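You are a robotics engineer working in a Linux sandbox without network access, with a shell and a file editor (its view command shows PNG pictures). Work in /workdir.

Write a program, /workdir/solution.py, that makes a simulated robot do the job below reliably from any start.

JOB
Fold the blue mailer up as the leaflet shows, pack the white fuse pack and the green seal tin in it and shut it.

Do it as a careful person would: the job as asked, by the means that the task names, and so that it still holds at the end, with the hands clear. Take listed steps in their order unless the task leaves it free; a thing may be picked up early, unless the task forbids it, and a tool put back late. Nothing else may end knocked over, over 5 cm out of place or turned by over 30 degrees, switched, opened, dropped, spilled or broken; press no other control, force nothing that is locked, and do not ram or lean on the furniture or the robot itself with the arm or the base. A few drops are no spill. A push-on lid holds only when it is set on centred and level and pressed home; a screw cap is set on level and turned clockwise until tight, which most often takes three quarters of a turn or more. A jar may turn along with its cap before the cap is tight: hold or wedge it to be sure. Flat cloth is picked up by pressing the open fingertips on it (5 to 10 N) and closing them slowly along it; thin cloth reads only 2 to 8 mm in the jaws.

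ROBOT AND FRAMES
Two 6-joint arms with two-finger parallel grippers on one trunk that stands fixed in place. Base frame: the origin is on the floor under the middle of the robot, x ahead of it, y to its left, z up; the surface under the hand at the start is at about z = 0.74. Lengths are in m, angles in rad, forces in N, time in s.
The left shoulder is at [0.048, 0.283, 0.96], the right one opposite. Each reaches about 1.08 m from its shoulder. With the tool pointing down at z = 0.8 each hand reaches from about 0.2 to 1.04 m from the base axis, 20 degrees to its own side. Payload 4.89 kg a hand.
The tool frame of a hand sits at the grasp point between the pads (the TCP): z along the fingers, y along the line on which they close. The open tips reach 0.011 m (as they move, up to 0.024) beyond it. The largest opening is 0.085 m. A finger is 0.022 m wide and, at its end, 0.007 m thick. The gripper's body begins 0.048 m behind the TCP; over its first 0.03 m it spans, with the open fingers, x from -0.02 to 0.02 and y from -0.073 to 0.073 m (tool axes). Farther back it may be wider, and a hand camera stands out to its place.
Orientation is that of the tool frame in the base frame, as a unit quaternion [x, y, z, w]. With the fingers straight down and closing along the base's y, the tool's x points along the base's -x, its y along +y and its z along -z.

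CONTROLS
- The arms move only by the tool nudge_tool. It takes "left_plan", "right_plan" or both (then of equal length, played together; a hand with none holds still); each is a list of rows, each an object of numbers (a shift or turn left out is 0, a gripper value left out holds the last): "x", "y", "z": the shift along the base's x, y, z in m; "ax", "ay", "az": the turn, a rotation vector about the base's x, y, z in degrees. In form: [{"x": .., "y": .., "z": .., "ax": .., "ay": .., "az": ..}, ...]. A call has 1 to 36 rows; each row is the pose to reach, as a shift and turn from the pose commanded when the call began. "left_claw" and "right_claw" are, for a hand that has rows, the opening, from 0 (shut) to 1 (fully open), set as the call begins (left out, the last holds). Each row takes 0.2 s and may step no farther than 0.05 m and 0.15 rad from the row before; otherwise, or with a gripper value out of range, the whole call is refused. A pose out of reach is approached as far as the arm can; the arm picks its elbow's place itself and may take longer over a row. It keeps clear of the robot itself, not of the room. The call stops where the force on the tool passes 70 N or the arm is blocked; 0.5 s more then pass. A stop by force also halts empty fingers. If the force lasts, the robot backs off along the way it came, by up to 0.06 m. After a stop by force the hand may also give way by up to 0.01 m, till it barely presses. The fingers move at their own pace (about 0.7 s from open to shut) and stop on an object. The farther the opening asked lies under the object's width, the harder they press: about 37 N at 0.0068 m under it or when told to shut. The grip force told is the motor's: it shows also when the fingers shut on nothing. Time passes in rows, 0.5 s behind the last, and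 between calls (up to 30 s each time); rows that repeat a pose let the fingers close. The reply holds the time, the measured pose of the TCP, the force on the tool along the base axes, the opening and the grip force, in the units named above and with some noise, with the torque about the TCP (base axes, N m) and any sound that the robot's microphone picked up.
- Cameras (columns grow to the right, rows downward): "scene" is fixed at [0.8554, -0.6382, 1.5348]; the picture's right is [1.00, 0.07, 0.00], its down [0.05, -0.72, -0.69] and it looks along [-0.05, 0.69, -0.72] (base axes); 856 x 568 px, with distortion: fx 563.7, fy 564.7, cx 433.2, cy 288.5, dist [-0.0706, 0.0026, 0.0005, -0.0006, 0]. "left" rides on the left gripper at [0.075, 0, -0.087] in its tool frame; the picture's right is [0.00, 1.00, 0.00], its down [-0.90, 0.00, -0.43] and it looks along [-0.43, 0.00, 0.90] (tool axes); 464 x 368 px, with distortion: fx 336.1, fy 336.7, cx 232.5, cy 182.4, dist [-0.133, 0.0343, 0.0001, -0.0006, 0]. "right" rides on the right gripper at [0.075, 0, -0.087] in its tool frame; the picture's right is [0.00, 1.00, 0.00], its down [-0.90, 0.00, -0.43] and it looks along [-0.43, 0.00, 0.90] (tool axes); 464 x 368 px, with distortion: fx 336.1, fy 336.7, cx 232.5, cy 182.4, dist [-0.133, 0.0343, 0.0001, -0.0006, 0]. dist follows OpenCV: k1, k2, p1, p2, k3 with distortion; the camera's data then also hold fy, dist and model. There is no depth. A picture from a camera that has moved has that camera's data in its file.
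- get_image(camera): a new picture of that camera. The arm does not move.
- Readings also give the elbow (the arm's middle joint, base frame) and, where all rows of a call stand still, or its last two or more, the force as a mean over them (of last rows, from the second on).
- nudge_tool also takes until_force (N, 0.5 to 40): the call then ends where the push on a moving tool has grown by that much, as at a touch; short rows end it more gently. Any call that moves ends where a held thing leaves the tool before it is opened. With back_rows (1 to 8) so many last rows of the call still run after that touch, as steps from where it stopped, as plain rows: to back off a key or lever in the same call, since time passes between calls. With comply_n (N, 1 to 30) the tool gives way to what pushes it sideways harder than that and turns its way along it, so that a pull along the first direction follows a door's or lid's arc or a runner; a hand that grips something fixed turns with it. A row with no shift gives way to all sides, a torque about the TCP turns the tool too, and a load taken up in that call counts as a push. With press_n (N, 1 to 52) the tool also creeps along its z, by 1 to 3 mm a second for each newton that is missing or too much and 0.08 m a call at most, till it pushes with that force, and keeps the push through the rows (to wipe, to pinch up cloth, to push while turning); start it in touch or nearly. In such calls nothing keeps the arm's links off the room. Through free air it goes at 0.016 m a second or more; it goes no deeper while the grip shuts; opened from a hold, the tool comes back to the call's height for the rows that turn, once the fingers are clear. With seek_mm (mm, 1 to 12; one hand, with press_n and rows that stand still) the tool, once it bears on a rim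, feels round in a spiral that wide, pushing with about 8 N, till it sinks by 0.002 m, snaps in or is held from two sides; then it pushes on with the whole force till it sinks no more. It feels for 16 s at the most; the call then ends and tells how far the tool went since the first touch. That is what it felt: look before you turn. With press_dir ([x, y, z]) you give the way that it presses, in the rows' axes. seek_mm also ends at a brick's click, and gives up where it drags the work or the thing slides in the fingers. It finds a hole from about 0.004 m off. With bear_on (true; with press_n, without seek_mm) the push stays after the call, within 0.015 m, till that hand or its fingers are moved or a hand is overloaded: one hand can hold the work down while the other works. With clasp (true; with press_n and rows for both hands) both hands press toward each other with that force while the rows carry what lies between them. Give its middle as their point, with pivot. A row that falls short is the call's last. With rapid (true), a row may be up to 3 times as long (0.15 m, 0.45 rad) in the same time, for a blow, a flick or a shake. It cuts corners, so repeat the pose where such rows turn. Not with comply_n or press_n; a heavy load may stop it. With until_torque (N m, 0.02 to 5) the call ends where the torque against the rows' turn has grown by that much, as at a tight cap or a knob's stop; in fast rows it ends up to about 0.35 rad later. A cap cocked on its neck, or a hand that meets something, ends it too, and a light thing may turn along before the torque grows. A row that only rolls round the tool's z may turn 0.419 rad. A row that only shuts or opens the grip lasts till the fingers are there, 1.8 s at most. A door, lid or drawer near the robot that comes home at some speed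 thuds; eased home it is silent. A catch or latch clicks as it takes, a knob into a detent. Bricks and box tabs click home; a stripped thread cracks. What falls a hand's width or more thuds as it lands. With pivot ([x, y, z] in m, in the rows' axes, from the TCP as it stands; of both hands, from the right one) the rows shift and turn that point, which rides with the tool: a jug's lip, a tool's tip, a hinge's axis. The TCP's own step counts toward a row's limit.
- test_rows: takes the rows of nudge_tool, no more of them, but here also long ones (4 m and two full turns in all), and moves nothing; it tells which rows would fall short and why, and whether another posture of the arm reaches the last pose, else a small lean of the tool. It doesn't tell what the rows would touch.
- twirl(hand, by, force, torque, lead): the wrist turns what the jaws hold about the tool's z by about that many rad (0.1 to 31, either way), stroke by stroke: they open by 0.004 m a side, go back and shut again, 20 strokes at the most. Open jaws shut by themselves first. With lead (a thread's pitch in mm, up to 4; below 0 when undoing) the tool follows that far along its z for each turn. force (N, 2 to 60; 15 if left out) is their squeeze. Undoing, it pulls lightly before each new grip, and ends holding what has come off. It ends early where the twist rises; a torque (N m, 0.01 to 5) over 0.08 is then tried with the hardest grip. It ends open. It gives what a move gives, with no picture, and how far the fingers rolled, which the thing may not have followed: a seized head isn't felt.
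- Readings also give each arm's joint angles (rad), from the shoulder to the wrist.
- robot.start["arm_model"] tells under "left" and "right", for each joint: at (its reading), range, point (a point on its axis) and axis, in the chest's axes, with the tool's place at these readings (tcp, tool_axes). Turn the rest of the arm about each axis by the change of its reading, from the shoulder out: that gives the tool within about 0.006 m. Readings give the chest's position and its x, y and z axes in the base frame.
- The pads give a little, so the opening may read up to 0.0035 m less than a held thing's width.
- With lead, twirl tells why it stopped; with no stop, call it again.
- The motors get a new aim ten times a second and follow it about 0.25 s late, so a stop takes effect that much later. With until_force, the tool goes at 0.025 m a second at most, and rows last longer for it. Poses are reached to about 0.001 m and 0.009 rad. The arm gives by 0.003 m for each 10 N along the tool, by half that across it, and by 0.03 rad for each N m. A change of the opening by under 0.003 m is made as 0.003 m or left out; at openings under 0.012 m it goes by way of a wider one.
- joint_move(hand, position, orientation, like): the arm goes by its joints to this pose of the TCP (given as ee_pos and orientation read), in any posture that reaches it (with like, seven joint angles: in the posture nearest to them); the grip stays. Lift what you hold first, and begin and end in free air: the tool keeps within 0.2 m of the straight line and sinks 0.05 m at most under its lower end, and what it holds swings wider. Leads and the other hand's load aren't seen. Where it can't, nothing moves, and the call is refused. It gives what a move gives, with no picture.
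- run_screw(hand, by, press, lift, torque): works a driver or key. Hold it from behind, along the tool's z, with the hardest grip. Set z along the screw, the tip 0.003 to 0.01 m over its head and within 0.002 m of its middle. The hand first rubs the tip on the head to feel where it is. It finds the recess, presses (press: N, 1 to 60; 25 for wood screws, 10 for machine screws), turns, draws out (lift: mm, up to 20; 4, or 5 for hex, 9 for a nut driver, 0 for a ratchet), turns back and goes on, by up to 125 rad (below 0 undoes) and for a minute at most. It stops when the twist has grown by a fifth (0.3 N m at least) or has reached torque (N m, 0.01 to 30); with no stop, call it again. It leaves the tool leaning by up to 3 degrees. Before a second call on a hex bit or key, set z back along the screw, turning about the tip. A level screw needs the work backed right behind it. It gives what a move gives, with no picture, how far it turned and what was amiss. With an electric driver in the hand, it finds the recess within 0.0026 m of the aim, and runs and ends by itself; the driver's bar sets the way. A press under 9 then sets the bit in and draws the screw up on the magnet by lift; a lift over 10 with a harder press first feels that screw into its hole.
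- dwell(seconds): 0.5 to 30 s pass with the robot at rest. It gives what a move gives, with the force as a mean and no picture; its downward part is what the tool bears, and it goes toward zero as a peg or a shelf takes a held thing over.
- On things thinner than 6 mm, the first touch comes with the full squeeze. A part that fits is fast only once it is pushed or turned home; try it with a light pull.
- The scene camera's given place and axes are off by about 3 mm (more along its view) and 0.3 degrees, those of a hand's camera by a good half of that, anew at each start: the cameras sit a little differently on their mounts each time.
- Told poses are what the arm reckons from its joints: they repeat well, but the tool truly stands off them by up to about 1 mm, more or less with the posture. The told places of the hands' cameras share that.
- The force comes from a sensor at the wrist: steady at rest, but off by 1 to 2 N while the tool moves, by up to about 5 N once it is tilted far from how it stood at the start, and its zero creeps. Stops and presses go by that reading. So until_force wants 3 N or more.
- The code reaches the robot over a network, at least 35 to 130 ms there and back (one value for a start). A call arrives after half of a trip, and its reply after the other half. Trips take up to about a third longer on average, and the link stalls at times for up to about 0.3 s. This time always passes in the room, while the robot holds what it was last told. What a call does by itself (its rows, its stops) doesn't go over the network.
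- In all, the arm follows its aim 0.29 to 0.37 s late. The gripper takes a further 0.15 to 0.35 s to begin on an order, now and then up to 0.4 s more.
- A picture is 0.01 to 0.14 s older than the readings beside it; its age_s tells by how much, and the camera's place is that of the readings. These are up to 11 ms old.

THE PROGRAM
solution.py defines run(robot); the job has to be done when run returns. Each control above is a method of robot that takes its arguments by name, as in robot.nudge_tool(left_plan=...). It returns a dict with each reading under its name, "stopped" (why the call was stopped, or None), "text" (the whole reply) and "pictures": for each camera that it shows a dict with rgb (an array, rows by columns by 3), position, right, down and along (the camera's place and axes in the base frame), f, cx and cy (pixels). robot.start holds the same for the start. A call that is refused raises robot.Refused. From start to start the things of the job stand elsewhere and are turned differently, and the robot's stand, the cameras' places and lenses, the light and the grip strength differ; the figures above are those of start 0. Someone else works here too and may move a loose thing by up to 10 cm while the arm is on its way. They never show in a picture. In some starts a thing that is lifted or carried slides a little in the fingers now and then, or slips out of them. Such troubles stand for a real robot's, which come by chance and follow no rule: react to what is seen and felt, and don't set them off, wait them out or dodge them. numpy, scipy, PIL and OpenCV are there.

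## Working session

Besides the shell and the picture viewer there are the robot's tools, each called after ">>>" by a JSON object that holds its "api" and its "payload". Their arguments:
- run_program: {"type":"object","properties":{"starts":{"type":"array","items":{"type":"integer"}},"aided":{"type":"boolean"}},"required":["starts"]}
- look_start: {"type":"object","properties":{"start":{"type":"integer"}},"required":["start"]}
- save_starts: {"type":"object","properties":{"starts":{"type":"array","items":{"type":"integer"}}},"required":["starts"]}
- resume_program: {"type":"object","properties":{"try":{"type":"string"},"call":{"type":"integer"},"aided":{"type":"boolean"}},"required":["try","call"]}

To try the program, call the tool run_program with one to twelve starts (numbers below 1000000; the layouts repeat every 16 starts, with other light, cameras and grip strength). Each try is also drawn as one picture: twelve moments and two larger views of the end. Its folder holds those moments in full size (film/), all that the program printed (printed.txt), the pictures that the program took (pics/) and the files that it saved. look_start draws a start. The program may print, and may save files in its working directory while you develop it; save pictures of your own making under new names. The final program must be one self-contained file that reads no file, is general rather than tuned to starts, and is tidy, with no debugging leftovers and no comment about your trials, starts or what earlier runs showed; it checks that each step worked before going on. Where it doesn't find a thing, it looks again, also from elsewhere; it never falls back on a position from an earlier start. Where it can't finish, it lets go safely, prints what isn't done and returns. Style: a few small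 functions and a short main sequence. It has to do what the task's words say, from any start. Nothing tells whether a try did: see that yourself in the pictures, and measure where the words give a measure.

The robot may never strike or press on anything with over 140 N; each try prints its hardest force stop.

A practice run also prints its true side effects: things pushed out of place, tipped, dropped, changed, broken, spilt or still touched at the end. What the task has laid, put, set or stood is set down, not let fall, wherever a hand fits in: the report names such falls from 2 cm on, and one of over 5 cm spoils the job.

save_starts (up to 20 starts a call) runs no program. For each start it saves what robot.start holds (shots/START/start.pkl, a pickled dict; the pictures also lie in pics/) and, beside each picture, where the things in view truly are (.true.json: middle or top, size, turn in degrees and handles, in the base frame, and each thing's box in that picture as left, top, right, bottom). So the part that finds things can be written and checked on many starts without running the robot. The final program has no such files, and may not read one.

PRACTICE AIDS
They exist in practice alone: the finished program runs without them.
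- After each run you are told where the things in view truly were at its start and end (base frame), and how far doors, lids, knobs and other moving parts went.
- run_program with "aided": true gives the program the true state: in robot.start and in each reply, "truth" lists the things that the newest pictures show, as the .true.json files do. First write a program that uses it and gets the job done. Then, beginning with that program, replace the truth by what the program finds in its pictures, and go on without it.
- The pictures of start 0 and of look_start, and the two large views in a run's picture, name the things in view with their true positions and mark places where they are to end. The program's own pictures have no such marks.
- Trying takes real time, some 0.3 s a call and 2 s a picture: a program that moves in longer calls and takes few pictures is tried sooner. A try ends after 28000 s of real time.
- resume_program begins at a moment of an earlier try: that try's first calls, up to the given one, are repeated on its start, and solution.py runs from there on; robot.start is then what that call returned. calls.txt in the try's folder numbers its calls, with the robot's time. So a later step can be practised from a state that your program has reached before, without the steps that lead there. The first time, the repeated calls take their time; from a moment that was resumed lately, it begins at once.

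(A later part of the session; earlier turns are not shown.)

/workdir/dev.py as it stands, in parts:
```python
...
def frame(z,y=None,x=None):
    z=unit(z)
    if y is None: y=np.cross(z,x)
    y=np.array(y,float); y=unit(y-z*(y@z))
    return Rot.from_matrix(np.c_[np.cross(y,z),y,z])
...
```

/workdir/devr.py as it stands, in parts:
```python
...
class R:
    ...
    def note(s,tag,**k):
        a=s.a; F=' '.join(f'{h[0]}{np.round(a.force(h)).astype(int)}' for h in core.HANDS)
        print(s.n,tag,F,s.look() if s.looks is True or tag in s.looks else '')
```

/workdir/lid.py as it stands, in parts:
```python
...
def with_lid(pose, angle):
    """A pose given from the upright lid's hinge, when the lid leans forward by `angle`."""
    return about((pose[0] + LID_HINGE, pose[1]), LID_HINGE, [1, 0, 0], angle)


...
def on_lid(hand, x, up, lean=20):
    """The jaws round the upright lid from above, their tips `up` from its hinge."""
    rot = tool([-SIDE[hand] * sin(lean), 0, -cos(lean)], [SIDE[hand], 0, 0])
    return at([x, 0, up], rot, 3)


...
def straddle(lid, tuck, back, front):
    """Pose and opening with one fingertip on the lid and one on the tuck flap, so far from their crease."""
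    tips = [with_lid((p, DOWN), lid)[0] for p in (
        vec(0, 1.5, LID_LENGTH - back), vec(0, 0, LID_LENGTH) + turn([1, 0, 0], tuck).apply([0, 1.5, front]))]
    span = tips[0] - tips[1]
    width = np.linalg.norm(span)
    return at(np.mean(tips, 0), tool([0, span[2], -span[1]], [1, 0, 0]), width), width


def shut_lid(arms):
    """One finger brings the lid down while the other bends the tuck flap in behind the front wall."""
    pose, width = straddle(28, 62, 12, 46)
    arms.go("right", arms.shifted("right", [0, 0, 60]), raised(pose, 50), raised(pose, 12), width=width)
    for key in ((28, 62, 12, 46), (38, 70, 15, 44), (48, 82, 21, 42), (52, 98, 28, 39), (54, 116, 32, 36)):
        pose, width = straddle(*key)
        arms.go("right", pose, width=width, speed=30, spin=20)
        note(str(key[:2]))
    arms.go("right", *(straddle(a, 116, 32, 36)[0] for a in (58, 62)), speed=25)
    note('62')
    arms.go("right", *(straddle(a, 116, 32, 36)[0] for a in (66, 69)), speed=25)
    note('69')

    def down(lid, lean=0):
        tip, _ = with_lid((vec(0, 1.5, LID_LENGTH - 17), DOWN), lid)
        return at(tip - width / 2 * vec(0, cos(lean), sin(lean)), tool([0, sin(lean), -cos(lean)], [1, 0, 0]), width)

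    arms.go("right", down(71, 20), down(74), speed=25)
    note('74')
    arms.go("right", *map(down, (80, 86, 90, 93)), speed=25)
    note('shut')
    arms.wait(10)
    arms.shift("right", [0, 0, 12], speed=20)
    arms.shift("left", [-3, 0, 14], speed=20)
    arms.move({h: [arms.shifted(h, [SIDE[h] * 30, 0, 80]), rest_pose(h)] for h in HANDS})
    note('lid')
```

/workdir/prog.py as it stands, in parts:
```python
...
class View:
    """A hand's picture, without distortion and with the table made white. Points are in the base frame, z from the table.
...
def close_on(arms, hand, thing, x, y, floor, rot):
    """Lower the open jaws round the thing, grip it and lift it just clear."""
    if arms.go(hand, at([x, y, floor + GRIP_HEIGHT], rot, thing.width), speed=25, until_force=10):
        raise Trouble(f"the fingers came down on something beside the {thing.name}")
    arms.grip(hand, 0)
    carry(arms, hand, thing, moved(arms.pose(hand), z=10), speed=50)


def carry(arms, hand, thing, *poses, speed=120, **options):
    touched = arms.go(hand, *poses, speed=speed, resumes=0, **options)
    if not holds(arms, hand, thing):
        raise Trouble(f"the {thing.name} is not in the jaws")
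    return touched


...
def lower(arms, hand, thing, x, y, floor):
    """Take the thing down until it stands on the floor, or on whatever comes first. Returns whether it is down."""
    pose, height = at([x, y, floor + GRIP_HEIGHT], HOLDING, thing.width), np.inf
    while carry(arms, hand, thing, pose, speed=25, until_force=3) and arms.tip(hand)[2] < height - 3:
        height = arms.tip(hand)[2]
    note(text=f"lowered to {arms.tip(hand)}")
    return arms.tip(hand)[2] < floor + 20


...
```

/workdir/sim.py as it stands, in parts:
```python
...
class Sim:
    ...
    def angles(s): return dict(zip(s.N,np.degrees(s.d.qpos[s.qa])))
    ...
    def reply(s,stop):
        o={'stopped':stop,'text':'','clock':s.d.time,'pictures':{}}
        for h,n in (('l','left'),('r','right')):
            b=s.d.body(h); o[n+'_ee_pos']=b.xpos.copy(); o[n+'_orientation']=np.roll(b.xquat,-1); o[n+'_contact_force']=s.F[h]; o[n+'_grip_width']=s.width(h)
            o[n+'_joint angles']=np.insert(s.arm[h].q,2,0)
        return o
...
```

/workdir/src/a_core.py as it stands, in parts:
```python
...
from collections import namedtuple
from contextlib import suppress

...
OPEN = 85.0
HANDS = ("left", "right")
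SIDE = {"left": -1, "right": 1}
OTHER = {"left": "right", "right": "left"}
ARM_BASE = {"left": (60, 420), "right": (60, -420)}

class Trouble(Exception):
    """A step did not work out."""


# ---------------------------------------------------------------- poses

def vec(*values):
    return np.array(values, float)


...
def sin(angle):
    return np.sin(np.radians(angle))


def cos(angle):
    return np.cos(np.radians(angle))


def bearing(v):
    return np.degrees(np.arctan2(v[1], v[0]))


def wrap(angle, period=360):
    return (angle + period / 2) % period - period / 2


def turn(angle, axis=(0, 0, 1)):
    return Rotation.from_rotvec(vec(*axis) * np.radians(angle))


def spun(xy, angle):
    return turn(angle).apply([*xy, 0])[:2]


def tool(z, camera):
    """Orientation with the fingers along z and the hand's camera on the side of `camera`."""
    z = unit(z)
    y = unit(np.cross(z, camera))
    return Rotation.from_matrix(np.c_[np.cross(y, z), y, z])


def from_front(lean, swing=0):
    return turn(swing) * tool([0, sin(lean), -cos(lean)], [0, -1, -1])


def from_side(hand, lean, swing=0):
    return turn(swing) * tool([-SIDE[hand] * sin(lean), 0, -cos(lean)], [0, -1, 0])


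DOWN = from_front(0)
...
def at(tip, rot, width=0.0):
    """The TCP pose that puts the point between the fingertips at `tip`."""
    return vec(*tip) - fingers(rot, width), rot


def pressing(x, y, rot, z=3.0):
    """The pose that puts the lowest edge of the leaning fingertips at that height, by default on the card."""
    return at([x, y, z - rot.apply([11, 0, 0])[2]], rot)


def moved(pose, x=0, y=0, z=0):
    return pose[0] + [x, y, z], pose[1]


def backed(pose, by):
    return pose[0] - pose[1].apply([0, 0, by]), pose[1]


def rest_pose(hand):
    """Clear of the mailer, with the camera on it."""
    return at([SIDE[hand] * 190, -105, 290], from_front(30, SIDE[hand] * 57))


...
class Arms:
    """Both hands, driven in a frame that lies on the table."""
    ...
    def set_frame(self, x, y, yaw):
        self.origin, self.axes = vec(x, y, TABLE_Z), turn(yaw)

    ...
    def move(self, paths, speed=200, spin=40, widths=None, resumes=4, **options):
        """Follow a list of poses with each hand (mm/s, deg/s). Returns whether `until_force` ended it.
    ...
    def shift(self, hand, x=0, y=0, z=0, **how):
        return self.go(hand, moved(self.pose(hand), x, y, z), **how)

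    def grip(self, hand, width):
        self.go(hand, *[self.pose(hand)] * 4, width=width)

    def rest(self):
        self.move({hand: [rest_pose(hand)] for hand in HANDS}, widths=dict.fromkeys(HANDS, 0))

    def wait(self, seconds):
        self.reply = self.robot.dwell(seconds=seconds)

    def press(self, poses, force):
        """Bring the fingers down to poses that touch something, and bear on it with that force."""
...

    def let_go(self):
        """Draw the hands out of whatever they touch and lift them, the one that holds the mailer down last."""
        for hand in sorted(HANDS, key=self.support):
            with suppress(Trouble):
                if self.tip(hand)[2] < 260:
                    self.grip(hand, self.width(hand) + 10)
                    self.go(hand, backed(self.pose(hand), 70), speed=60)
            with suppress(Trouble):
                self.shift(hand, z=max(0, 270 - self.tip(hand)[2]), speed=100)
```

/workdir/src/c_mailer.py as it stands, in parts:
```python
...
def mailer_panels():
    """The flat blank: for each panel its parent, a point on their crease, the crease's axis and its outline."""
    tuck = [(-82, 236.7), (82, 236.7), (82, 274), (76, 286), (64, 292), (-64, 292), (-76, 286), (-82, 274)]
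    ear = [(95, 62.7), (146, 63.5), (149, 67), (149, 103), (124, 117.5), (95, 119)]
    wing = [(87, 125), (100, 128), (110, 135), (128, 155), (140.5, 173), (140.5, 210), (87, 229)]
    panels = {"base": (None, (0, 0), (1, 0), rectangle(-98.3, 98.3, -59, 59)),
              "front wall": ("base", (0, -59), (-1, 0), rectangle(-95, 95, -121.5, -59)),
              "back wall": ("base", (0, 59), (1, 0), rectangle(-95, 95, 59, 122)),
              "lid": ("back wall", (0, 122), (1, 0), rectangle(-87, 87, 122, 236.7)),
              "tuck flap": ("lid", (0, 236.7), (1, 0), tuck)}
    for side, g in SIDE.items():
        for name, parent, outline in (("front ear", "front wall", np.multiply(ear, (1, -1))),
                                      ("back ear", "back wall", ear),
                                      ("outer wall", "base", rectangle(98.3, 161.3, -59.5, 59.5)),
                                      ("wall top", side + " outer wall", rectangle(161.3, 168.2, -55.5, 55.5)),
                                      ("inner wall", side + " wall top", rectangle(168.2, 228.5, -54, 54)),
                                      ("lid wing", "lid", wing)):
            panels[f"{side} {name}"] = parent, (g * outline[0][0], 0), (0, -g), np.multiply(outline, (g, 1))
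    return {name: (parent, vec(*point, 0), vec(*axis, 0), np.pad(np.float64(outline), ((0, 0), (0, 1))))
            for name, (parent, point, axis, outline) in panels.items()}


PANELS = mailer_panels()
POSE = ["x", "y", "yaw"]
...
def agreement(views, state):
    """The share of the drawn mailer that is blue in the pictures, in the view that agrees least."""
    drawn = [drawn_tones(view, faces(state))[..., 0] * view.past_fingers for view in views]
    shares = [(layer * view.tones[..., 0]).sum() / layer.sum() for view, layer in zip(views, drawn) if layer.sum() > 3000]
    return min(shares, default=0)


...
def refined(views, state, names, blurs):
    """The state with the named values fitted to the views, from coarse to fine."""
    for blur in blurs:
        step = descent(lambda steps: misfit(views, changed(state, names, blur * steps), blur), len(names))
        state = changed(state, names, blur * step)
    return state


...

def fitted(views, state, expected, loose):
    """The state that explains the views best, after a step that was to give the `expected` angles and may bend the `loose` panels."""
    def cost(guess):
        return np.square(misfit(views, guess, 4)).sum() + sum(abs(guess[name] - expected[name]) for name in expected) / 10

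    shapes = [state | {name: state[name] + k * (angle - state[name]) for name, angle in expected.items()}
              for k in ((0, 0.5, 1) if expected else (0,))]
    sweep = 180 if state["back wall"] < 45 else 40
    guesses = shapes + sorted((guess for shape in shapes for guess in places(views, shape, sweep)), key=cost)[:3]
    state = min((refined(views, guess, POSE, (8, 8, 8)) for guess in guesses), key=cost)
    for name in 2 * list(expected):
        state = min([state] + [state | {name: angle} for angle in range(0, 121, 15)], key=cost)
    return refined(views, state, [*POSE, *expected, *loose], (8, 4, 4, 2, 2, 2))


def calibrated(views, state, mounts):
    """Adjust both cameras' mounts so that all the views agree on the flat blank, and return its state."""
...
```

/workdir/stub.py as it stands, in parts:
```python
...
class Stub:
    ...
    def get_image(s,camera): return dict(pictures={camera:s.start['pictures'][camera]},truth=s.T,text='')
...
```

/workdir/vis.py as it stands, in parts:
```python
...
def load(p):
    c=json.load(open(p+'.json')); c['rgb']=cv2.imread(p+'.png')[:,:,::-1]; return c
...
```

```bash
cd /workdir && python3 - <<'E'
s=open('src/c_mailer.py').read()
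s=s.replace('''    return refined(views, state, [*POSE, *expected, *loose], (8, 4, 4, 2, 2, 2))
''','''    return refined(views, state, [*POSE, *expected], (8, 4, 4, 2, 2, 2))
''')
s=s.replace('''def fitted(views, state, expected, loose):
    """The state that explains the views best, after a step that was to give the `expected` angles and may bend the `loose` panels."""''','''def fitted(views, state, expected):
    """The state that explains the views best, after a step that was to give the `expected` angles."""''')
open('src/c_mailer.py','w').write(s)
s=open('src/a_core.py').read()
s=s.replace('''class Trouble(Exception):
    """A step did not work out."""
''','''class Trouble(Exception):
    """A motion did not work out; the step may be tried again."""


class Stuck(Exception):
    """The job cannot go on."""
''')
s=s.replace('''    def let_go(self):''','''    @contextmanager
    def trying(self):
        """Run motions; after trouble, free the hands so that the caller can look and try again."""
        try:
            yield
        except Trouble as trouble:
            print("Backing off:", trouble)
            self.let_go()

    def let_go(self):''').replace("from contextlib import suppress","from contextlib import contextmanager, suppress")
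open('src/a_core.py','w').write(s)
E
cat > src/d_scene.py <<'E'
# ---------------------------------------------------------------- what is where

Thing = namedtuple("Thing", "name width spot parking place")
PACK = Thing("fuse pack", 45, spot_pack, parking=130, place=(-28, 1.5))
TIN = Thing("seal tin", 54, spot_tin, parking=250, place=(24, -2))
SURVEYS = (330, 260, 400)


class Scene:
    """The table's edge, the mailer and the two things as the hands' cameras last showed them."""

    def __init__(self, arms):
        self.arms = arms
        self.mounts = np.zeros((2, 6))
        self.edge = None
        self.mailer = dict.fromkeys(PANELS, 0) | dict(x=735, y=0, yaw=-90)
        self.things = {}

    def view(self, hand):
        picture = self.arms.robot.get_image(camera=hand)["pictures"][hand]
        return View(picture, self.arms.width(hand), self.mounts[HANDS.index(hand)])

    def spot(self, thing, view, floor=0):
        place = thing.spot(view, floor)
        if place is not None:
            self.things[thing] = place
        return place is not None

    def survey(self, aside):
        """Look over the whole table from so far to either side, first along its edge and then farther in."""
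        views = []
        self.arms.set_frame(0, 0, 0)
        for x, lean in ((665, -15), (795, 0)):
            poses = {hand: [at([x, -SIDE[hand] * aside, 350], from_front(lean, -90))] for hand in HANDS}
            self.arms.move(poses, widths=dict.fromkeys(HANDS, OPEN))
            views += map(self.view, HANDS)
        for view in views:
            self.spot(PACK, view)
            self.spot(TIN, view)
        return views

    def overlook(self, x, y):
        """Both hands' views from either side of that spot."""
        self.arms.set_frame(np.clip(x, 600, 800), np.clip(y, -60, 60), -90)
        self.arms.rest()
        return [self.view(hand) for hand in HANDS]

    def first_look(self):
        for aside in SURVEYS:
            views = self.survey(aside) + self.overlook(735, 0)
            edges = [edge for edge in map(table_edge, views[:2]) if edge is not None]
            self.mounts[:] = 0
            self.mailer = calibrated(views, fitted(views, self.mailer, {}), self.mounts)
            note(scene=self, state=self.mailer, agreement=agreement(views, self.mailer), edges=edges)
            if edges and np.ptp(edges) < 8 and len(self.things) == 2 and agreement(views, self.mailer) > 0.9:
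                self.edge = np.mean(edges)
                return
        raise Stuck("the table's edge, the flat mailer and the two things were not all seen")

    def locate(self, expected=(), near=None):
        """Measure the mailer anew and make its frame that of the arms."""
        near = self.from_mailer(0, 0) if near is None else near
        for aside in (None, *SURVEYS):
            views = self.survey(aside) + self.overlook(735, 0) if aside else self.overlook(*near)
            state = fitted(views, self.mailer, dict(expected))
            note(scene=self, state=state, agreement=agreement(views, state), expected=expected)
            if agreement(views, state) > 0.65:
                self.mailer = state
                return self.use_mailer_frame()
        raise Stuck("the mailer is not to be seen")

    def find(self, thing, hand, floor=0):
        """Look for the thing from where that hand is, and else all over the table. Returns whether the hand saw it."""
        if self.spot(thing, self.view(hand), floor):
            note(scene=self, thing=thing)
            return True
        del self.things[thing]
        self.arms.let_go()
        for aside in SURVEYS:
            self.survey(aside)
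            if thing in self.things:
                return False
        raise Stuck(f"the {thing.name} is not to be seen")

    def use_mailer_frame(self):
        self.arms.set_frame(*(self.mailer[name] for name in POSE))

    def from_mailer(self, x, y):
        return vec(self.mailer["x"], self.mailer["y"]) + spun((x, y), self.mailer["yaw"])

    def in_mailer(self, thing):
        """The thing's x, y and heading in the mailer's frame."""
        place, yaw = self.things[thing], self.mailer["yaw"]
        return *spun(place[:2] - self.from_mailer(0, 0), -yaw), place[2] - yaw
E
cat > src/e_things.py <<'E'
# ---------------------------------------------------------------- moving the things

GRIP_HEIGHT = 4.5
LOW, OVER_WALL = GRIP_HEIGHT + 11, GRIP_HEIGHT + 81
BOX_FLOOR = 3.0
HOLDING = from_front(10)


def holds(arms, hand, thing):
    return abs(arms.width(hand) - thing.width) < 5 and arms.reply[hand + "_finger_force"] > 10


def carry(arms, hand, thing, *poses, speed=120, **options):
    touched = arms.go(hand, *poses, speed=speed, resumes=0, **options)
    if not holds(arms, hand, thing):
        raise Trouble(f"the {thing.name} is not in the jaws")
    return touched


def close_on(arms, hand, thing, pose):
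    """Lower the open jaws round the thing, grip it and lift it just clear."""
    if arms.go(hand, pose, speed=25, until_force=10):
        raise Trouble(f"the fingers came down on something at the {thing.name}")
    arms.grip(hand, 0)
    carry(arms, hand, thing, moved(pose, z=LOW - GRIP_HEIGHT), speed=50)


def lower(arms, hand, thing, floor):
    """Take the thing straight down until it stands on the floor or on whatever comes first."""
    pose, height = moved(arms.pose(hand), z=floor + GRIP_HEIGHT - arms.tip(hand)[2]), np.inf
    while carry(arms, hand, thing, pose, speed=25, until_force=3) and arms.tip(hand)[2] < height - 3:
        height = arms.tip(hand)[2]
    note(text=f"lowered to {arms.tip(hand)}")


def release(arms, hand, thing, room, height):
    arms.grip(hand, thing.width + room)
    arms.shift(hand, z=24, speed=60)
    arms.shift(hand, z=height - arms.tip(hand)[2])


@contextmanager
def handling(scene, thing):
    """Run motions with the thing; after trouble, set it down if it is still held and look where it is."""
    arms = scene.arms
    try:
        yield
    except Trouble as trouble:
        print("Backing off:", trouble)
        hand = min(HANDS, key=lambda h: arms.tip(h)[2])
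        with suppress(Trouble):
            if holds(arms, hand, thing):
                lower(arms, hand, thing, 0)
        release(arms, hand, thing, 8, 250)
        arms.go(hand, at(arms.tip(hand), turn(-90) * arms.axes.inv() * DOWN), width=0)
        scene.find(thing, hand)


def take(scene, thing):
    """Pick the thing up from the table, once a look shows it right under the open hand. Returns that hand."""
    arms, height = scene.arms, 110
    for _ in range(8):
        x, y, heading = scene.things[thing]
        hand = "left" if y > 0 else "right"
        outward = bearing(vec(x, y) - ARM_BASE[hand])
        rot = turn(wrap(heading - outward, 180) + outward - 90) * HOLDING
        arms.set_frame(0, 0, 0)
        arms.go(hand, at([x, y, height], rot, thing.width), width=thing.width + 30)
        off = np.linalg.norm(scene.things[thing][:2] - (x, y)) if scene.find(thing, hand) else np.inf
        if height == 50 and off < 3 and abs(wrap(scene.things[thing][2] - heading, 180)) < 5:
            close_on(arms, hand, thing, at([*scene.things[thing][:2], GRIP_HEIGHT], rot, thing.width))
            return hand
        height = 50 if off < 30 else 110
    raise Trouble(f"the {thing.name} is not where the hand expects it")


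def park(scene, thing):
    """Move the thing aside, if it lies where the blank will sweep or the hands will work."""
    arms = scene.arms
    for _ in range(5):
        side = np.sign(scene.things[thing][1])
        aside = max(400, side * scene.from_mailer(*BLANK_MIDDLE)[1] + 330)
        if side * scene.things[thing][1] > aside - 30:
            return
        with handling(scene, thing):
            hand = take(scene, thing)
            arms.set_frame(scene.edge + thing.parking, side * aside, -90)
            carry(arms, hand, thing, at([0, 0, LOW], HOLDING, thing.width))
            lower(arms, hand, thing, 0)
            release(arms, hand, thing, 26, 110)
            scene.find(thing, hand)
    raise Stuck(f"the {thing.name} is still in the way")


def is_inside(scene, thing):
    x, y, _ = scene.in_mailer(thing)
    return abs(x) < 80 and abs(y) < 45


def lies_well(scene, thing):
    """Whether the thing leaves room for the tuck flap, the wings and the other thing."""
    x, y, heading = scene.in_mailer(thing)
    if thing is TIN:
        return abs(x) < 54 and -22 < y < 33
    return -60 < x < -15 and y - 22.5 * abs(cos(heading)) > -3 and y < 11 and abs(cos(heading)) < 0.15


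def bring(scene, thing):
    """Fetch the thing from the table, low as far as the mailer and then over its side wall. Returns the hand."""
    arms, hand = scene.arms, take(scene, thing)
    scene.use_mailer_frame()
    (x, y, _), g = arms.tip(hand), np.sign(arms.tip(hand)[0])
    way = [(g * 255, min(y, 60), LOW), (g * 185, -12, LOW), (g * 160, -12, OVER_WALL), (thing.place[0], -12, OVER_WALL)]
    way = [at(point, HOLDING, thing.width) for point in way]
    carry(arms, hand, thing, moved(arms.pose(hand), x=g * max(0, 255 - g * x)), *way[:2])
    carry(arms, hand, thing, *way[2:], at([*thing.place, OVER_WALL - 8], HOLDING, thing.width))
    lower(arms, hand, thing, BOX_FLOOR)
    if arms.tip(hand)[2] > 30:
        carry(arms, hand, thing, *way[::-1])
        raise Trouble(f"the {thing.name} came down on something")
    return hand


def reseat(scene, thing):
    """Grip the thing where it lies in the mailer and shift it to its place. Returns the hand."""
    arms, hand = scene.arms, "left" if thing is PACK else "right"
    x, y, heading = scene.in_mailer(thing)
    rot = turn(wrap(heading - 90, 180) if thing is PACK else 0) * HOLDING
    scene.use_mailer_frame()
    arms.rest()
    arms.go(hand, at([x, -10, 130], rot, thing.width), at([x, y, 80], rot, thing.width), width=thing.width + 12)
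    close_on(arms, hand, thing, at([x, y, BOX_FLOOR + GRIP_HEIGHT], rot, thing.width))
    carry(arms, hand, thing, at([*thing.place, BOX_FLOOR + LOW], HOLDING, thing.width), speed=30)
    lower(arms, hand, thing, BOX_FLOOR)
    return hand


def look_inside(scene, hand, thing):
    scene.arms.go(hand, at([0, 10, 255], DOWN), width=0)
    scene.find(thing, hand, BOX_FLOOR)
    note(text=f"{thing.name} in mailer at {vec(*scene.in_mailer(thing))}")


def stow(scene, thing):
    """Put the thing in the mailer."""
    for _ in range(5):
        with handling(scene, thing):
            hand = (reseat if is_inside(scene, thing) else bring)(scene, thing)
            release(scene.arms, hand, thing, 6, 250)
            look_inside(scene, hand, thing)
        scene.locate()
        if lies_well(scene, thing):
            return
    if not is_inside(scene, thing):
        raise Stuck(f"the {thing.name} is not in the mailer")


def slide_pack(scene):
    """Push the pack toward the left wall, where the jaws could not have put it, to make room for the tin."""
    arms = scene.arms
    for _ in range(2):
        x, y, _ = scene.in_mailer(PACK)
        if x < -44:
            return
        with arms.trying():
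            scene.use_mailer_frame()
            arms.go("left", at([x + 46, -10, 130], HOLDING), at([x + 46, y, 34], HOLDING), width=0)
            arms.go("left", at([x + 46, y, 9], HOLDING), speed=60)
            arms.go("left", at([-16, y, 9], HOLDING), speed=30)
            arms.go("left", at([-6, y, 12], HOLDING), at([-6, -5, 250], HOLDING))
            look_inside(scene, "left", PACK)
        arms.rest()
E
cat > src/f_fold.py <<'E'
# ---------------------------------------------------------------- placing the blank

EDGE_Y = -28.0
BLANK_MIDDLE = (0, 55)


def drag(arms, centre, span, shift, angle):
    """Press on the card either side of `centre` and move the two fingers as one."""
    def poses(k, z):
        result = {}
        for hand in HANDS:
            xy = centre + k * shift + spun([0, -SIDE[hand] * span], (k - 0.5) * angle)
            result[hand] = pressing(*xy, from_front(12, bearing(xy - ARM_BASE[hand]) - 90), z)
        return result

    arms.set_frame(0, 0, 0)
    arms.move({hand: [poses(0, 130)[hand], poses(0, 30)[hand]] for hand in HANDS}, widths=dict.fromkeys(HANDS, 0))
    arms.press(poses(0, 3), 16)
    depth = {hand: arms.pose(hand)[0][2] - poses(0, 0)[hand][0][2] for hand in HANDS}
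    stages = np.linspace(0, 1, int(abs(angle) / 10) + 2)
    arms.move({hand: [poses(k, depth[hand])[hand] for k in stages] for hand in HANDS}, speed=50)
    arms.move({hand: [poses(1, 8)[hand]] for hand in HANDS}, speed=40)
    arms.move({hand: [poses(1, 130)[hand]] for hand in HANDS})


def drag_points(state):
    """The point between the two dragging fingers, in the mailer's frame, and how far they are from it."""
    if state["back wall"] < 30:
        return BLANK_MIDDLE, 100
    left, right = (35 if state[side + " outer wall"] > 30 else 170 for side in HANDS)
    return ((right - left) / 2, 0), (right + left) / 2


def place_mailer(scene, slack):
    """Drag the mailer until its front wall faces the robot and overhangs the table, so that a finger gets under it."""
    middle, span = drag_points(scene.mailer)
    for _ in range(12):
        angle = wrap(-90 - scene.mailer["yaw"])
        off = max(abs(scene.from_mailer(x, EDGE_Y)[0] - scene.edge) for x in (-210, 210))
        if abs(angle) < 10 and off < slack and abs(scene.mailer["y"]) < 4 * slack:
            return scene.use_mailer_frame()
        centre, goal = scene.from_mailer(*middle), vec(scene.edge - EDGE_Y, 0) + spun(middle, -90)
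        if abs(angle) > 12 and middle == BLANK_MIDDLE:
            goal = vec(scene.edge + 170, 0)
            angle *= np.linalg.norm(goal - centre) < 30
        with scene.arms.trying():
            # The card lags behind the fingers, so they go farther than it has to.
            drag(scene.arms, centre, span, (goal - centre) / 0.92, np.clip(angle / 0.65, -100, 100))
        scene.locate(near=goal - spun(middle, -90))
    raise Stuck("the mailer did not come to lie along the table's edge")


# ---------------------------------------------------------------- folding the box

def on_wall(end, angle, x, up, out):
    """A point `up` the front (end=-1) or back (end=1) wall and `out` from it."""
    return vec(x, end * (59 + up * cos(angle) + out * sin(angle)), 1.5 + up * sin(angle) - out * cos(angle))


@contextmanager
def base_held(arms, hand, x=35, y=5, swing=45):
    """That hand's fingers hold the base down meanwhile."""
    x, rot = SIDE[hand] * x, from_front(13, SIDE[hand] * swing)
    way_in = [pressing(x, -8, rot, 110), pressing(x, -8, rot, 30)]
    arms.go(hand, *way_in, width=0)
    arms.press({hand: pressing(x, y, rot)}, 22)
    yield
    arms.go(OTHER[hand], rest_pose(OTHER[hand]))
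    arms.shift(hand, z=14, speed=30)
    arms.go(hand, *way_in[::-1])


def fold_back_wall(scene):
    """The left finger tips the blank over the table's edge so that the right one gets under the lid and leads it up."""
    def seesaw(tilt):
        return pressing(30, EDGE_Y - 63 * cos(tilt), from_front(58), 3 - 68 * sin(tilt))

    def scoop(angle, away=0):
        x, up, out, lean, back = (np.interp(angle, (40, 70, 90, 120, 140, 157), values) for values in (
            (118, 116, 105, 80, 75, 72), (130, 130, 122, 92, 62, 48), (12, 12, 11, 9, 7, 6),
            (68, 64, 55, 42, 32, 25), (0, 25, 35, 30, 22, 18)))
        rot = tool([-sin(lean), -cos(lean) * sin(back), -cos(lean) * cos(back)], [0, -sin(angle), cos(angle)])
        return at(on_wall(1, angle, x + away, up, out), rot)

    place_mailer(scene, 6 if scene.mailer["back wall"] < 45 else 10)
    arms, start, low = scene.arms, max(20, int(scene.mailer["back wall"]) - 25), scoop(0)[1]
    hold = pressing(30, 2, from_front(65))
    if start == 20:
        arms.move({"left": [moved(seesaw(0), z=60), moved(seesaw(0), z=6)],
                   "right": [at([200, 190, 90], low), at([175, 190, 17], low)]})
        arms.go("left", *map(seesaw, (0, 4, 8, 12)), speed=20)
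        arms.go("right", at([118, 190, 17], low), at([118, 190, 22], low), speed=50)
        arms.go("left", seesaw(6), seesaw(-10), moved(hold, z=30), speed=50)
    else:
        arms.move({"left": [moved(hold, y=-50, z=80), moved(hold, z=30)],
                   "right": [moved(scoop(start, 110), z=40), scoop(start, 80)]})
    arms.press({"left": hold}, 30)
    arms.go("right", *map(scoop, range(start, 101, 10)), speed=70)
    note(text="raised")
    arms.go("right", *map(scoop, range(105, 136, 5)), speed=50)
    arms.go("right", *map(scoop, range(140, 159, 6)), speed=25)
    note(text="over")
    arms.wait(12)
    arms.go("right", *map(scoop, range(150, 69, -10)), scoop(70, 80), speed=100)
    arms.shift("left", z=15, speed=30)
    arms.move({"left": [moved(hold, y=-50, z=90)], "right": [moved(scoop(70, 110), z=40)]})


def fold_front_wall(scene):
    """A finger comes up under the overhanging front wall and leads it round."""
    arms, flat, steep = scene.arms, from_front(55, 15), from_front(40, 15)

    def push(angle):
        return at(on_wall(-1, angle, 38, 50, 5), flat)

    place_mailer(scene, 10)
    with base_held(arms, "left", 28, 28, swing=0):
        arms.go("right", at([38, -139, 50], steep), at([38, -139, -24], steep), at([38, -108, -26], flat), speed=100)
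        arms.go("right", *map(push, range(0, 141, 10)), speed=40)
        arms.go("right", *map(push, (146, 152, 157)), speed=20)
        note(text="over")
        arms.wait(12)
        arms.go("right", *map(push, range(150, 59, -10)), at([38, -110, 100], steep), speed=80)


def sweep_flap(arms, hand, push, last, away):
    """Bring a finger behind an ear or a wing and lead it round; `push` gives the finger's pose for an angle."""
    g, start = SIDE[hand], push(-45)
    arms.go(hand, moved(start, g * 65, *away), moved(start, x=g * 45, z=10), start, speed=150)
    arms.go(hand, *map(push, range(-30, 91, 15)), speed=50)
    arms.go(hand, *map(push, [*range(100, last - 5, 10), last]), speed=40)
    note(text="over")
    arms.wait(5)
    arms.go(hand, *map(push, range(150, 59, -30)), speed=100)


def round_flap(angle):
    """Where the finger is from a flap's crease: out to the side and behind the panel that carries the flap."""
    return 44 * cos(angle) + 5 * sin(angle), 12 * cos(angle) - 44 * sin(angle)


def fold_ears(scene, hand):
    arms, g = scene.arms, SIDE[hand]

    def push(angle):
        out, behind = round_flap(angle)
        rot = from_side(hand, 52, g * end * np.interp(angle, (0, 150), (10, -25)))
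        return at(on_wall(end, 86, g * (95 + out), 18, behind), rot)

    place_mailer(scene, 12)
    with base_held(arms, OTHER[hand]):
        arms.go(hand, at([g * 200, 0, 80], from_side(hand, 52)))
        for end in (1, -1):
            sweep_flap(arms, hand, push, 160, (-end * 30, 45))
            arms.go(hand, at([g * 190, 0, 60], from_side(hand, 52)), speed=100)


def right_walls(scene):
    """Folding the ears leaves the front and back walls leaning out: push them upright again."""
    def go(*points, **how):
        scene.arms.go("left", *(at([-60, y, z], DOWN) for y, z in points), **how)

    with base_held(scene.arms, "right"):
        go((20, 270), (180, 270), (180, 205))
        go((66, 212), speed=60)
        go((120, 212), (120, 270), (-20, 270), (-110, 90), (-110, 40))
        go((-71, 42), speed=40)
        go((-105, 42), (-105, 100))


def fold_side_wall(scene, hand, clicks):
    """Raise the outer wall, roll the inner wall over the ears and press until its tabs have clicked into their slots."""
    arms, g = scene.arms, SIDE[hand]

    def lift(angle):
        y, up = np.interp(angle, (15, 50), (-52, -10)), np.interp(angle, (30, 70), (112, 90))
        rot = from_side(hand, 62, -g * np.interp(angle, (10, 50), (35, 0)))
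        return at([g * (98.3 + up * cos(angle) + 12 * sin(angle)), y, 1.5 + up * sin(angle) - 12 * cos(angle)], rot)

    def roll(angle):
        """Pose and opening with which the inner finger leads the inner wall round and the outer one stays outside."""
        lean, along = np.interp(angle, (0, 90, 160), (62, 30, 0)), np.interp(angle, (90, 135, 158), (52, 48, 56))
        x = np.interp(angle, (0, 90, 180), (98.3, 95, 91.4)) - along * sin(angle) + 1.5 * cos(angle)
        z = np.interp(angle, (0, 90, 180), (70, 68, 64.5)) + along * cos(angle) + 1.5 * sin(angle)
        width = 66 if angle <= 90 else (100 - x) / cos(lean)
        return at(vec(g * x, -10, z) - width / 2 * vec(-g * cos(lean), 0, sin(lean)), from_side(hand, lean), width), width

    place_mailer(scene, 10)
    with base_held(arms, OTHER[hand]):
        arms.go(hand, at([g * 250, -95, 40], lift(0)[1]), at([g * 240, -75, -8], lift(0)[1]), lift(-5), speed=120)
        arms.go(hand, *map(lift, range(0, 81, 10)), speed=60)
        arms.go(hand, moved(roll(0)[0], x=g * 25, z=-8), speed=60)
        arms.go(hand, roll(0)[0], width=66, speed=40)
        arms.go(hand, *(roll(angle)[0] for angle in range(15, 91, 15)), speed=50, spin=25)
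        for pose, width in map(roll, (115, 135, 147, 158)):
            arms.go(hand, pose, width=width, speed=40, spin=25)
        for width in (22, 14, 0):
            arms.go(hand, at([g * (100 - max(width, 10) / 2), -10, 12], DOWN, width), width=width, speed=10)
        arms.shift(hand, z=-4, speed=10)
        arms.grip(hand, 25)
        arms.shift(hand, z=75)
        arms.grip(hand, 0)
        for y, z in ((-10, 60), (-30, 58), (0, 57)):
            arms.go(hand, at([g * 92, y, 72], DOWN), speed=60)
            arms.go(hand, at([g * 92, y, z], DOWN), speed=15)
            note(text="pressed")
            arms.shift(hand, z=30)
            if arms.clicks >= clicks:
                break


def push_in(scene):
    """Push the box back from the table's edge with two fingers on its front wall."""
    arms, rot = scene.arms, from_front(20)
    for _ in range(3):
        missing = scene.edge + 138 - scene.mailer["x"]
        if missing < 25:
            return
        with arms.trying():
            arms.go("right", at([0, -100, 90], rot, 70), at([0, -85, 18], rot, 70), width=70)
            arms.go("right", at([0, missing - 71, 18], rot, 70), speed=40)
            arms.go("right", at([0, missing - 91, 18], rot, 70), at([0, missing - 111, 90], rot, 70))
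        scene.locate(near=scene.from_mailer(0, missing))
    raise Stuck("the box still overhangs the table")
E
cat > src/g_lid.py <<'E'
# ---------------------------------------------------------------- shutting the lid

LID_HINGE = vec(0, 60.5, 64.5)
LID_LENGTH = 114.7


def about(pose, point, angle):
    """The pose turned forward round a crease that runs along x through `point`."""
    spin = turn(angle, (1, 0, 0))
    return point + spin.apply(pose[0] - point), spin * pose[1]


def with_lid(pose, angle=-2):
    """A pose given from the upright lid's hinge, when the lid leans forward by `angle`."""
    return about(moved(pose, *LID_HINGE), LID_HINGE, angle)


def astride(hand, x, up, lean):
    """The jaws round the upright lid from above, their tips `up` from its hinge."""
    return at([x, 0, up], tool([-SIDE[hand] * sin(lean), 0, -cos(lean)], [SIDE[hand], 0, 0]), 3)


@contextmanager
def edge_held(arms, hand, pose, depth):
    """That hand grips the card's upper edge, so deep, meanwhile."""
    above = at([SIDE[hand] * 120, -20, 290], DOWN)
    arms.go(hand, above, backed(pose, depth + 20), width=40)
    if arms.go(hand, backed(pose, depth - 15), speed=25, until_force=8):
        raise Trouble("a finger came down on the card's edge")
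    arms.go(hand, pose, speed=80)
    arms.grip(hand, 0)
    yield
    arms.grip(hand, 30)
    arms.go(hand, backed(arms.pose(hand), depth + 20), speed=100)
    arms.go(hand, above)


@contextmanager
def box_held(arms):
    """The left fingertips bear on the outer edge of the left side wall meanwhile."""
    pose = at([-101.5, 0, 65.5], tool([sin(20), 0, -cos(20)], [-1, 0, 0]), 60)
    arms.go("left", backed(pose, 90), backed(pose, 25), width=60)
    arms.press({"left": pose}, 24)
    yield
    arms.shift("left", x=-3, z=14, speed=20)
    arms.shift("left", x=-30, z=80)


def fold_wing(scene, hand):
    """The other hand keeps the lid upright while a finger leads the wing round."""
    arms, g, holder = scene.arms, SIDE[hand], OTHER[hand]

    def push(angle):
        out, behind = round_flap(angle)
        return with_lid(at([g * (87 + out), behind, 60], from_side(hand, 52, g * np.interp(angle, (0, 150), (10, -25)))))

    arms.go(hand, at([g * 230, 20, 170], from_side(hand, 52)))
    with edge_held(arms, holder, with_lid(astride(holder, g * 25, LID_LENGTH - 8, 10)), 63):
        sweep_flap(arms, hand, push, 151, (-30, 25))
        arms.go(hand, at([g * 190, 0, 160], from_side(hand, 52)), speed=100)


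def fold_tuck(scene):
    """Bend the tuck flap, though not so far that it loses the spring that keeps the lid shut, and crease the lid."""
    def bent(tuck, lid):
        return with_lid(about(astride("right", 25, LID_LENGTH + 24, 15), vec(0, 0, LID_LENGTH), tuck), lid)

    arms = scene.arms
    with box_held(arms), edge_held(arms, "right", bent(scene.mailer["tuck flap"], scene.mailer["lid"]), 35):
        arms.go("right", *(bent(a, -2 - a / 16) for a in range(10, 101, 10)), spin=25)
        arms.wait(3)
        arms.go("right", bent(75, -5), *(bent(50 - 0.3 * a, a) for a in range(2, 53, 10)), spin=25, speed=60)
        arms.go("right", bent(42, 42), bent(48, 33), bent(52, 27), spin=25, speed=60)


def straddle(lid, tuck, back, front):
    """Pose and opening with one fingertip on the lid and one on the tuck flap, so far from their crease."""
    on_lid, on_tuck = vec(0, 1.5, LID_LENGTH - back), vec(0, 0, LID_LENGTH) + turn(tuck, (1, 0, 0)).apply([0, 1.5, front])
    tips = [with_lid((point, DOWN), lid)[0] for point in (on_lid, on_tuck)]
    span = tips[0] - tips[1]
    width = np.linalg.norm(span)
    return at(np.mean(tips, 0), tool([0, span[2], -span[1]], [1, 0, 0]), width), width


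def shut_lid(scene):
    """One finger brings the lid down while the other bends the tuck flap in behind the front wall."""
    arms, lid, tuck = scene.arms, scene.mailer["lid"], scene.mailer["tuck flap"]

    def down(angle, lean=0):
        tip = with_lid((vec(0, 1.5, LID_LENGTH - 17), DOWN), angle)[0]
        return at(tip - width / 2 * vec(0, cos(lean), sin(lean)), tool([0, sin(lean), -cos(lean)], [1, 0, 0]), width)

    with box_held(arms):
        pose, width = straddle(lid - 12, tuck + 14, 14, 46)
        arms.go("right", at([120, -20, 290], DOWN), moved(pose, z=70), moved(pose, z=35), width=width)
        if arms.go("right", pose, speed=25, until_force=10):
            raise Trouble("a finger came down on the lid")
        for angle, *rest in ((28, 62, 12, 46), (38, 70, 15, 44), (48, 82, 21, 42), (52, 98, 28, 39), (54, 116, 32, 36)):
            pose, width = straddle(max(angle, min(lid + 2, 54)), *rest)
            arms.go("right", pose, width=width, speed=30, spin=20)
            note(text=f"key {angle}")
        arms.go("right", *(straddle(angle, 116, 32, 36)[0] for angle in (58, 62, 66, 69)), speed=25)
        note(text="69")
        arms.go("right", down(71, 20), down(74), *map(down, (80, 86, 90, 93)), speed=25)
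        note(text="shut")
        arms.wait(10)
        arms.shift("right", z=12, speed=20)
        arms.shift("right", x=30, z=100)
E
cat > src/h_main.py <<'E'
# ---------------------------------------------------------------- the job

def fold(scene, motion, wanted, clicks=0):
    """Repeat the motion until the panels show the `wanted` angles, each within its tolerance, and the tabs have clicked."""
    for _ in range(3):
        with scene.arms.trying():
            motion(scene)
        scene.locate({name: angle for name, (angle, _) in wanted.items()})
        wrong = [name for name, (angle, tolerance) in wanted.items() if abs(scene.mailer[name] - angle) > tolerance]
        if not wrong and scene.arms.clicks >= clicks:
            return
    raise Stuck(f"{' and '.join(wrong) or 'the tabs'} did not stay in place")


def lay_out(scene):
    scene.first_look()
    park(scene, PACK)
    park(scene, TIN)
    scene.locate()


def raise_walls(scene):
    fold(scene, fold_back_wall, {"back wall": (88, 9)})
    fold(scene, fold_front_wall, {"front wall": (89, 9), "back wall": (87, 20), "left front ear": (-15, 45), "right front ear": (-15, 45)})


def turn_ears_in(scene):
    for side in ("right", "left"):
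        ears = {side + " front ear": (90, 12), side + " back ear": (90, 12)}
        fold(scene, partial(fold_ears, hand=side), ears | {"front wall": (83, 25), "back wall": (82, 25)})
    fold(scene, right_walls, {"front wall": (89, 6), "back wall": (89, 6)})


def lock_side_walls(scene):
    for side in HANDS:
        clicks = scene.arms.clicks + 2
        wanted = {side + " outer wall": (90, 10), side + " wall top": (85, 35), side + " inner wall": (90, 35)}
        fold(scene, partial(fold_side_wall, hand=side, clicks=clicks), wanted, clicks)
    push_in(scene)


def pack_things(scene):
    stow(scene, PACK)
    slide_pack(scene)
    stow(scene, TIN)


def fold_flaps(scene):
    for side in ("right", "left"):
        fold(scene, partial(fold_wing, hand=side), {side + " lid wing": (90, 16), "lid": (-2, 20)})
    fold(scene, fold_tuck, {"lid": (24, 18), "tuck flap": (53, 22)})


def shut(scene):
    fold(scene, shut_lid, {"lid": (90, 7), "tuck flap": (90, 90)})


STEPS = (("clear the table round the blank", lay_out), ("raise the front and back walls", raise_walls),
         ("turn the ears in", turn_ears_in), ("lock the side walls", lock_side_walls),
         ("pack the fuse pack and the seal tin", pack_things), ("fold the wings and the tuck flap", fold_flaps),
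         ("shut the lid", shut))


def run(robot):
    scene = Scene(Arms(robot))
    for done, (_, step) in enumerate(STEPS):
        note(scene=scene, step=done)
        try:
            step(scene)
        except (Trouble, Stuck) as reason:
            scene.arms.let_go()
            print(f"Stopped: {reason}. Not done:", "; ".join(what for what, _ in STEPS[done:]))
            return
    print("The mailer is folded, packed and shut.")
E
sed -i 's/^from contextlib import contextmanager, suppress/from contextlib import contextmanager, suppress\nfrom functools import partial/' src/a_core.py
python3 - <<'E'
import pickle
s=pickle.load(open('/workdir/shots/13/start.pkl','rb')); print(list(s.keys()))
E
cat runs/033_start0/calls.txt | sed -n '205,212p'; ls runs/033_start0/pics | head -5; du -sh runs; df -h /workdir | tail -1
```

```text
['stopped', 'text', 'clock', 'left_ee_pos', 'left_orientation', 'left_contact_force', 'left_moment', 'left_grip_width', 'left_finger_force', 'left_joint angles', 'left_elbow', 'right_ee_pos', 'right_orientation', 'right_contact_force', 'right_moment', 'right_grip_width', 'right_finger_force', 'right_joint angles', 'right_elbow', 'chest position', 'chest axes', 'pictures', 'arm_model']
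205 390.2 s nudge_tool
206 391.5 s nudge_tool
207 393.4 s nudge_tool
208 394.5 s nudge_tool
209 396.0 s nudge_tool
210 399.7 s nudge_tool
211 401.0 s nudge_tool
212 404.1 s nudge_tool
000_left.json
000_left.png
000_right.json
000_right.png
000_scene.json
551M	runs
/dev/vda        252G  2.0G   80G   3% /
```

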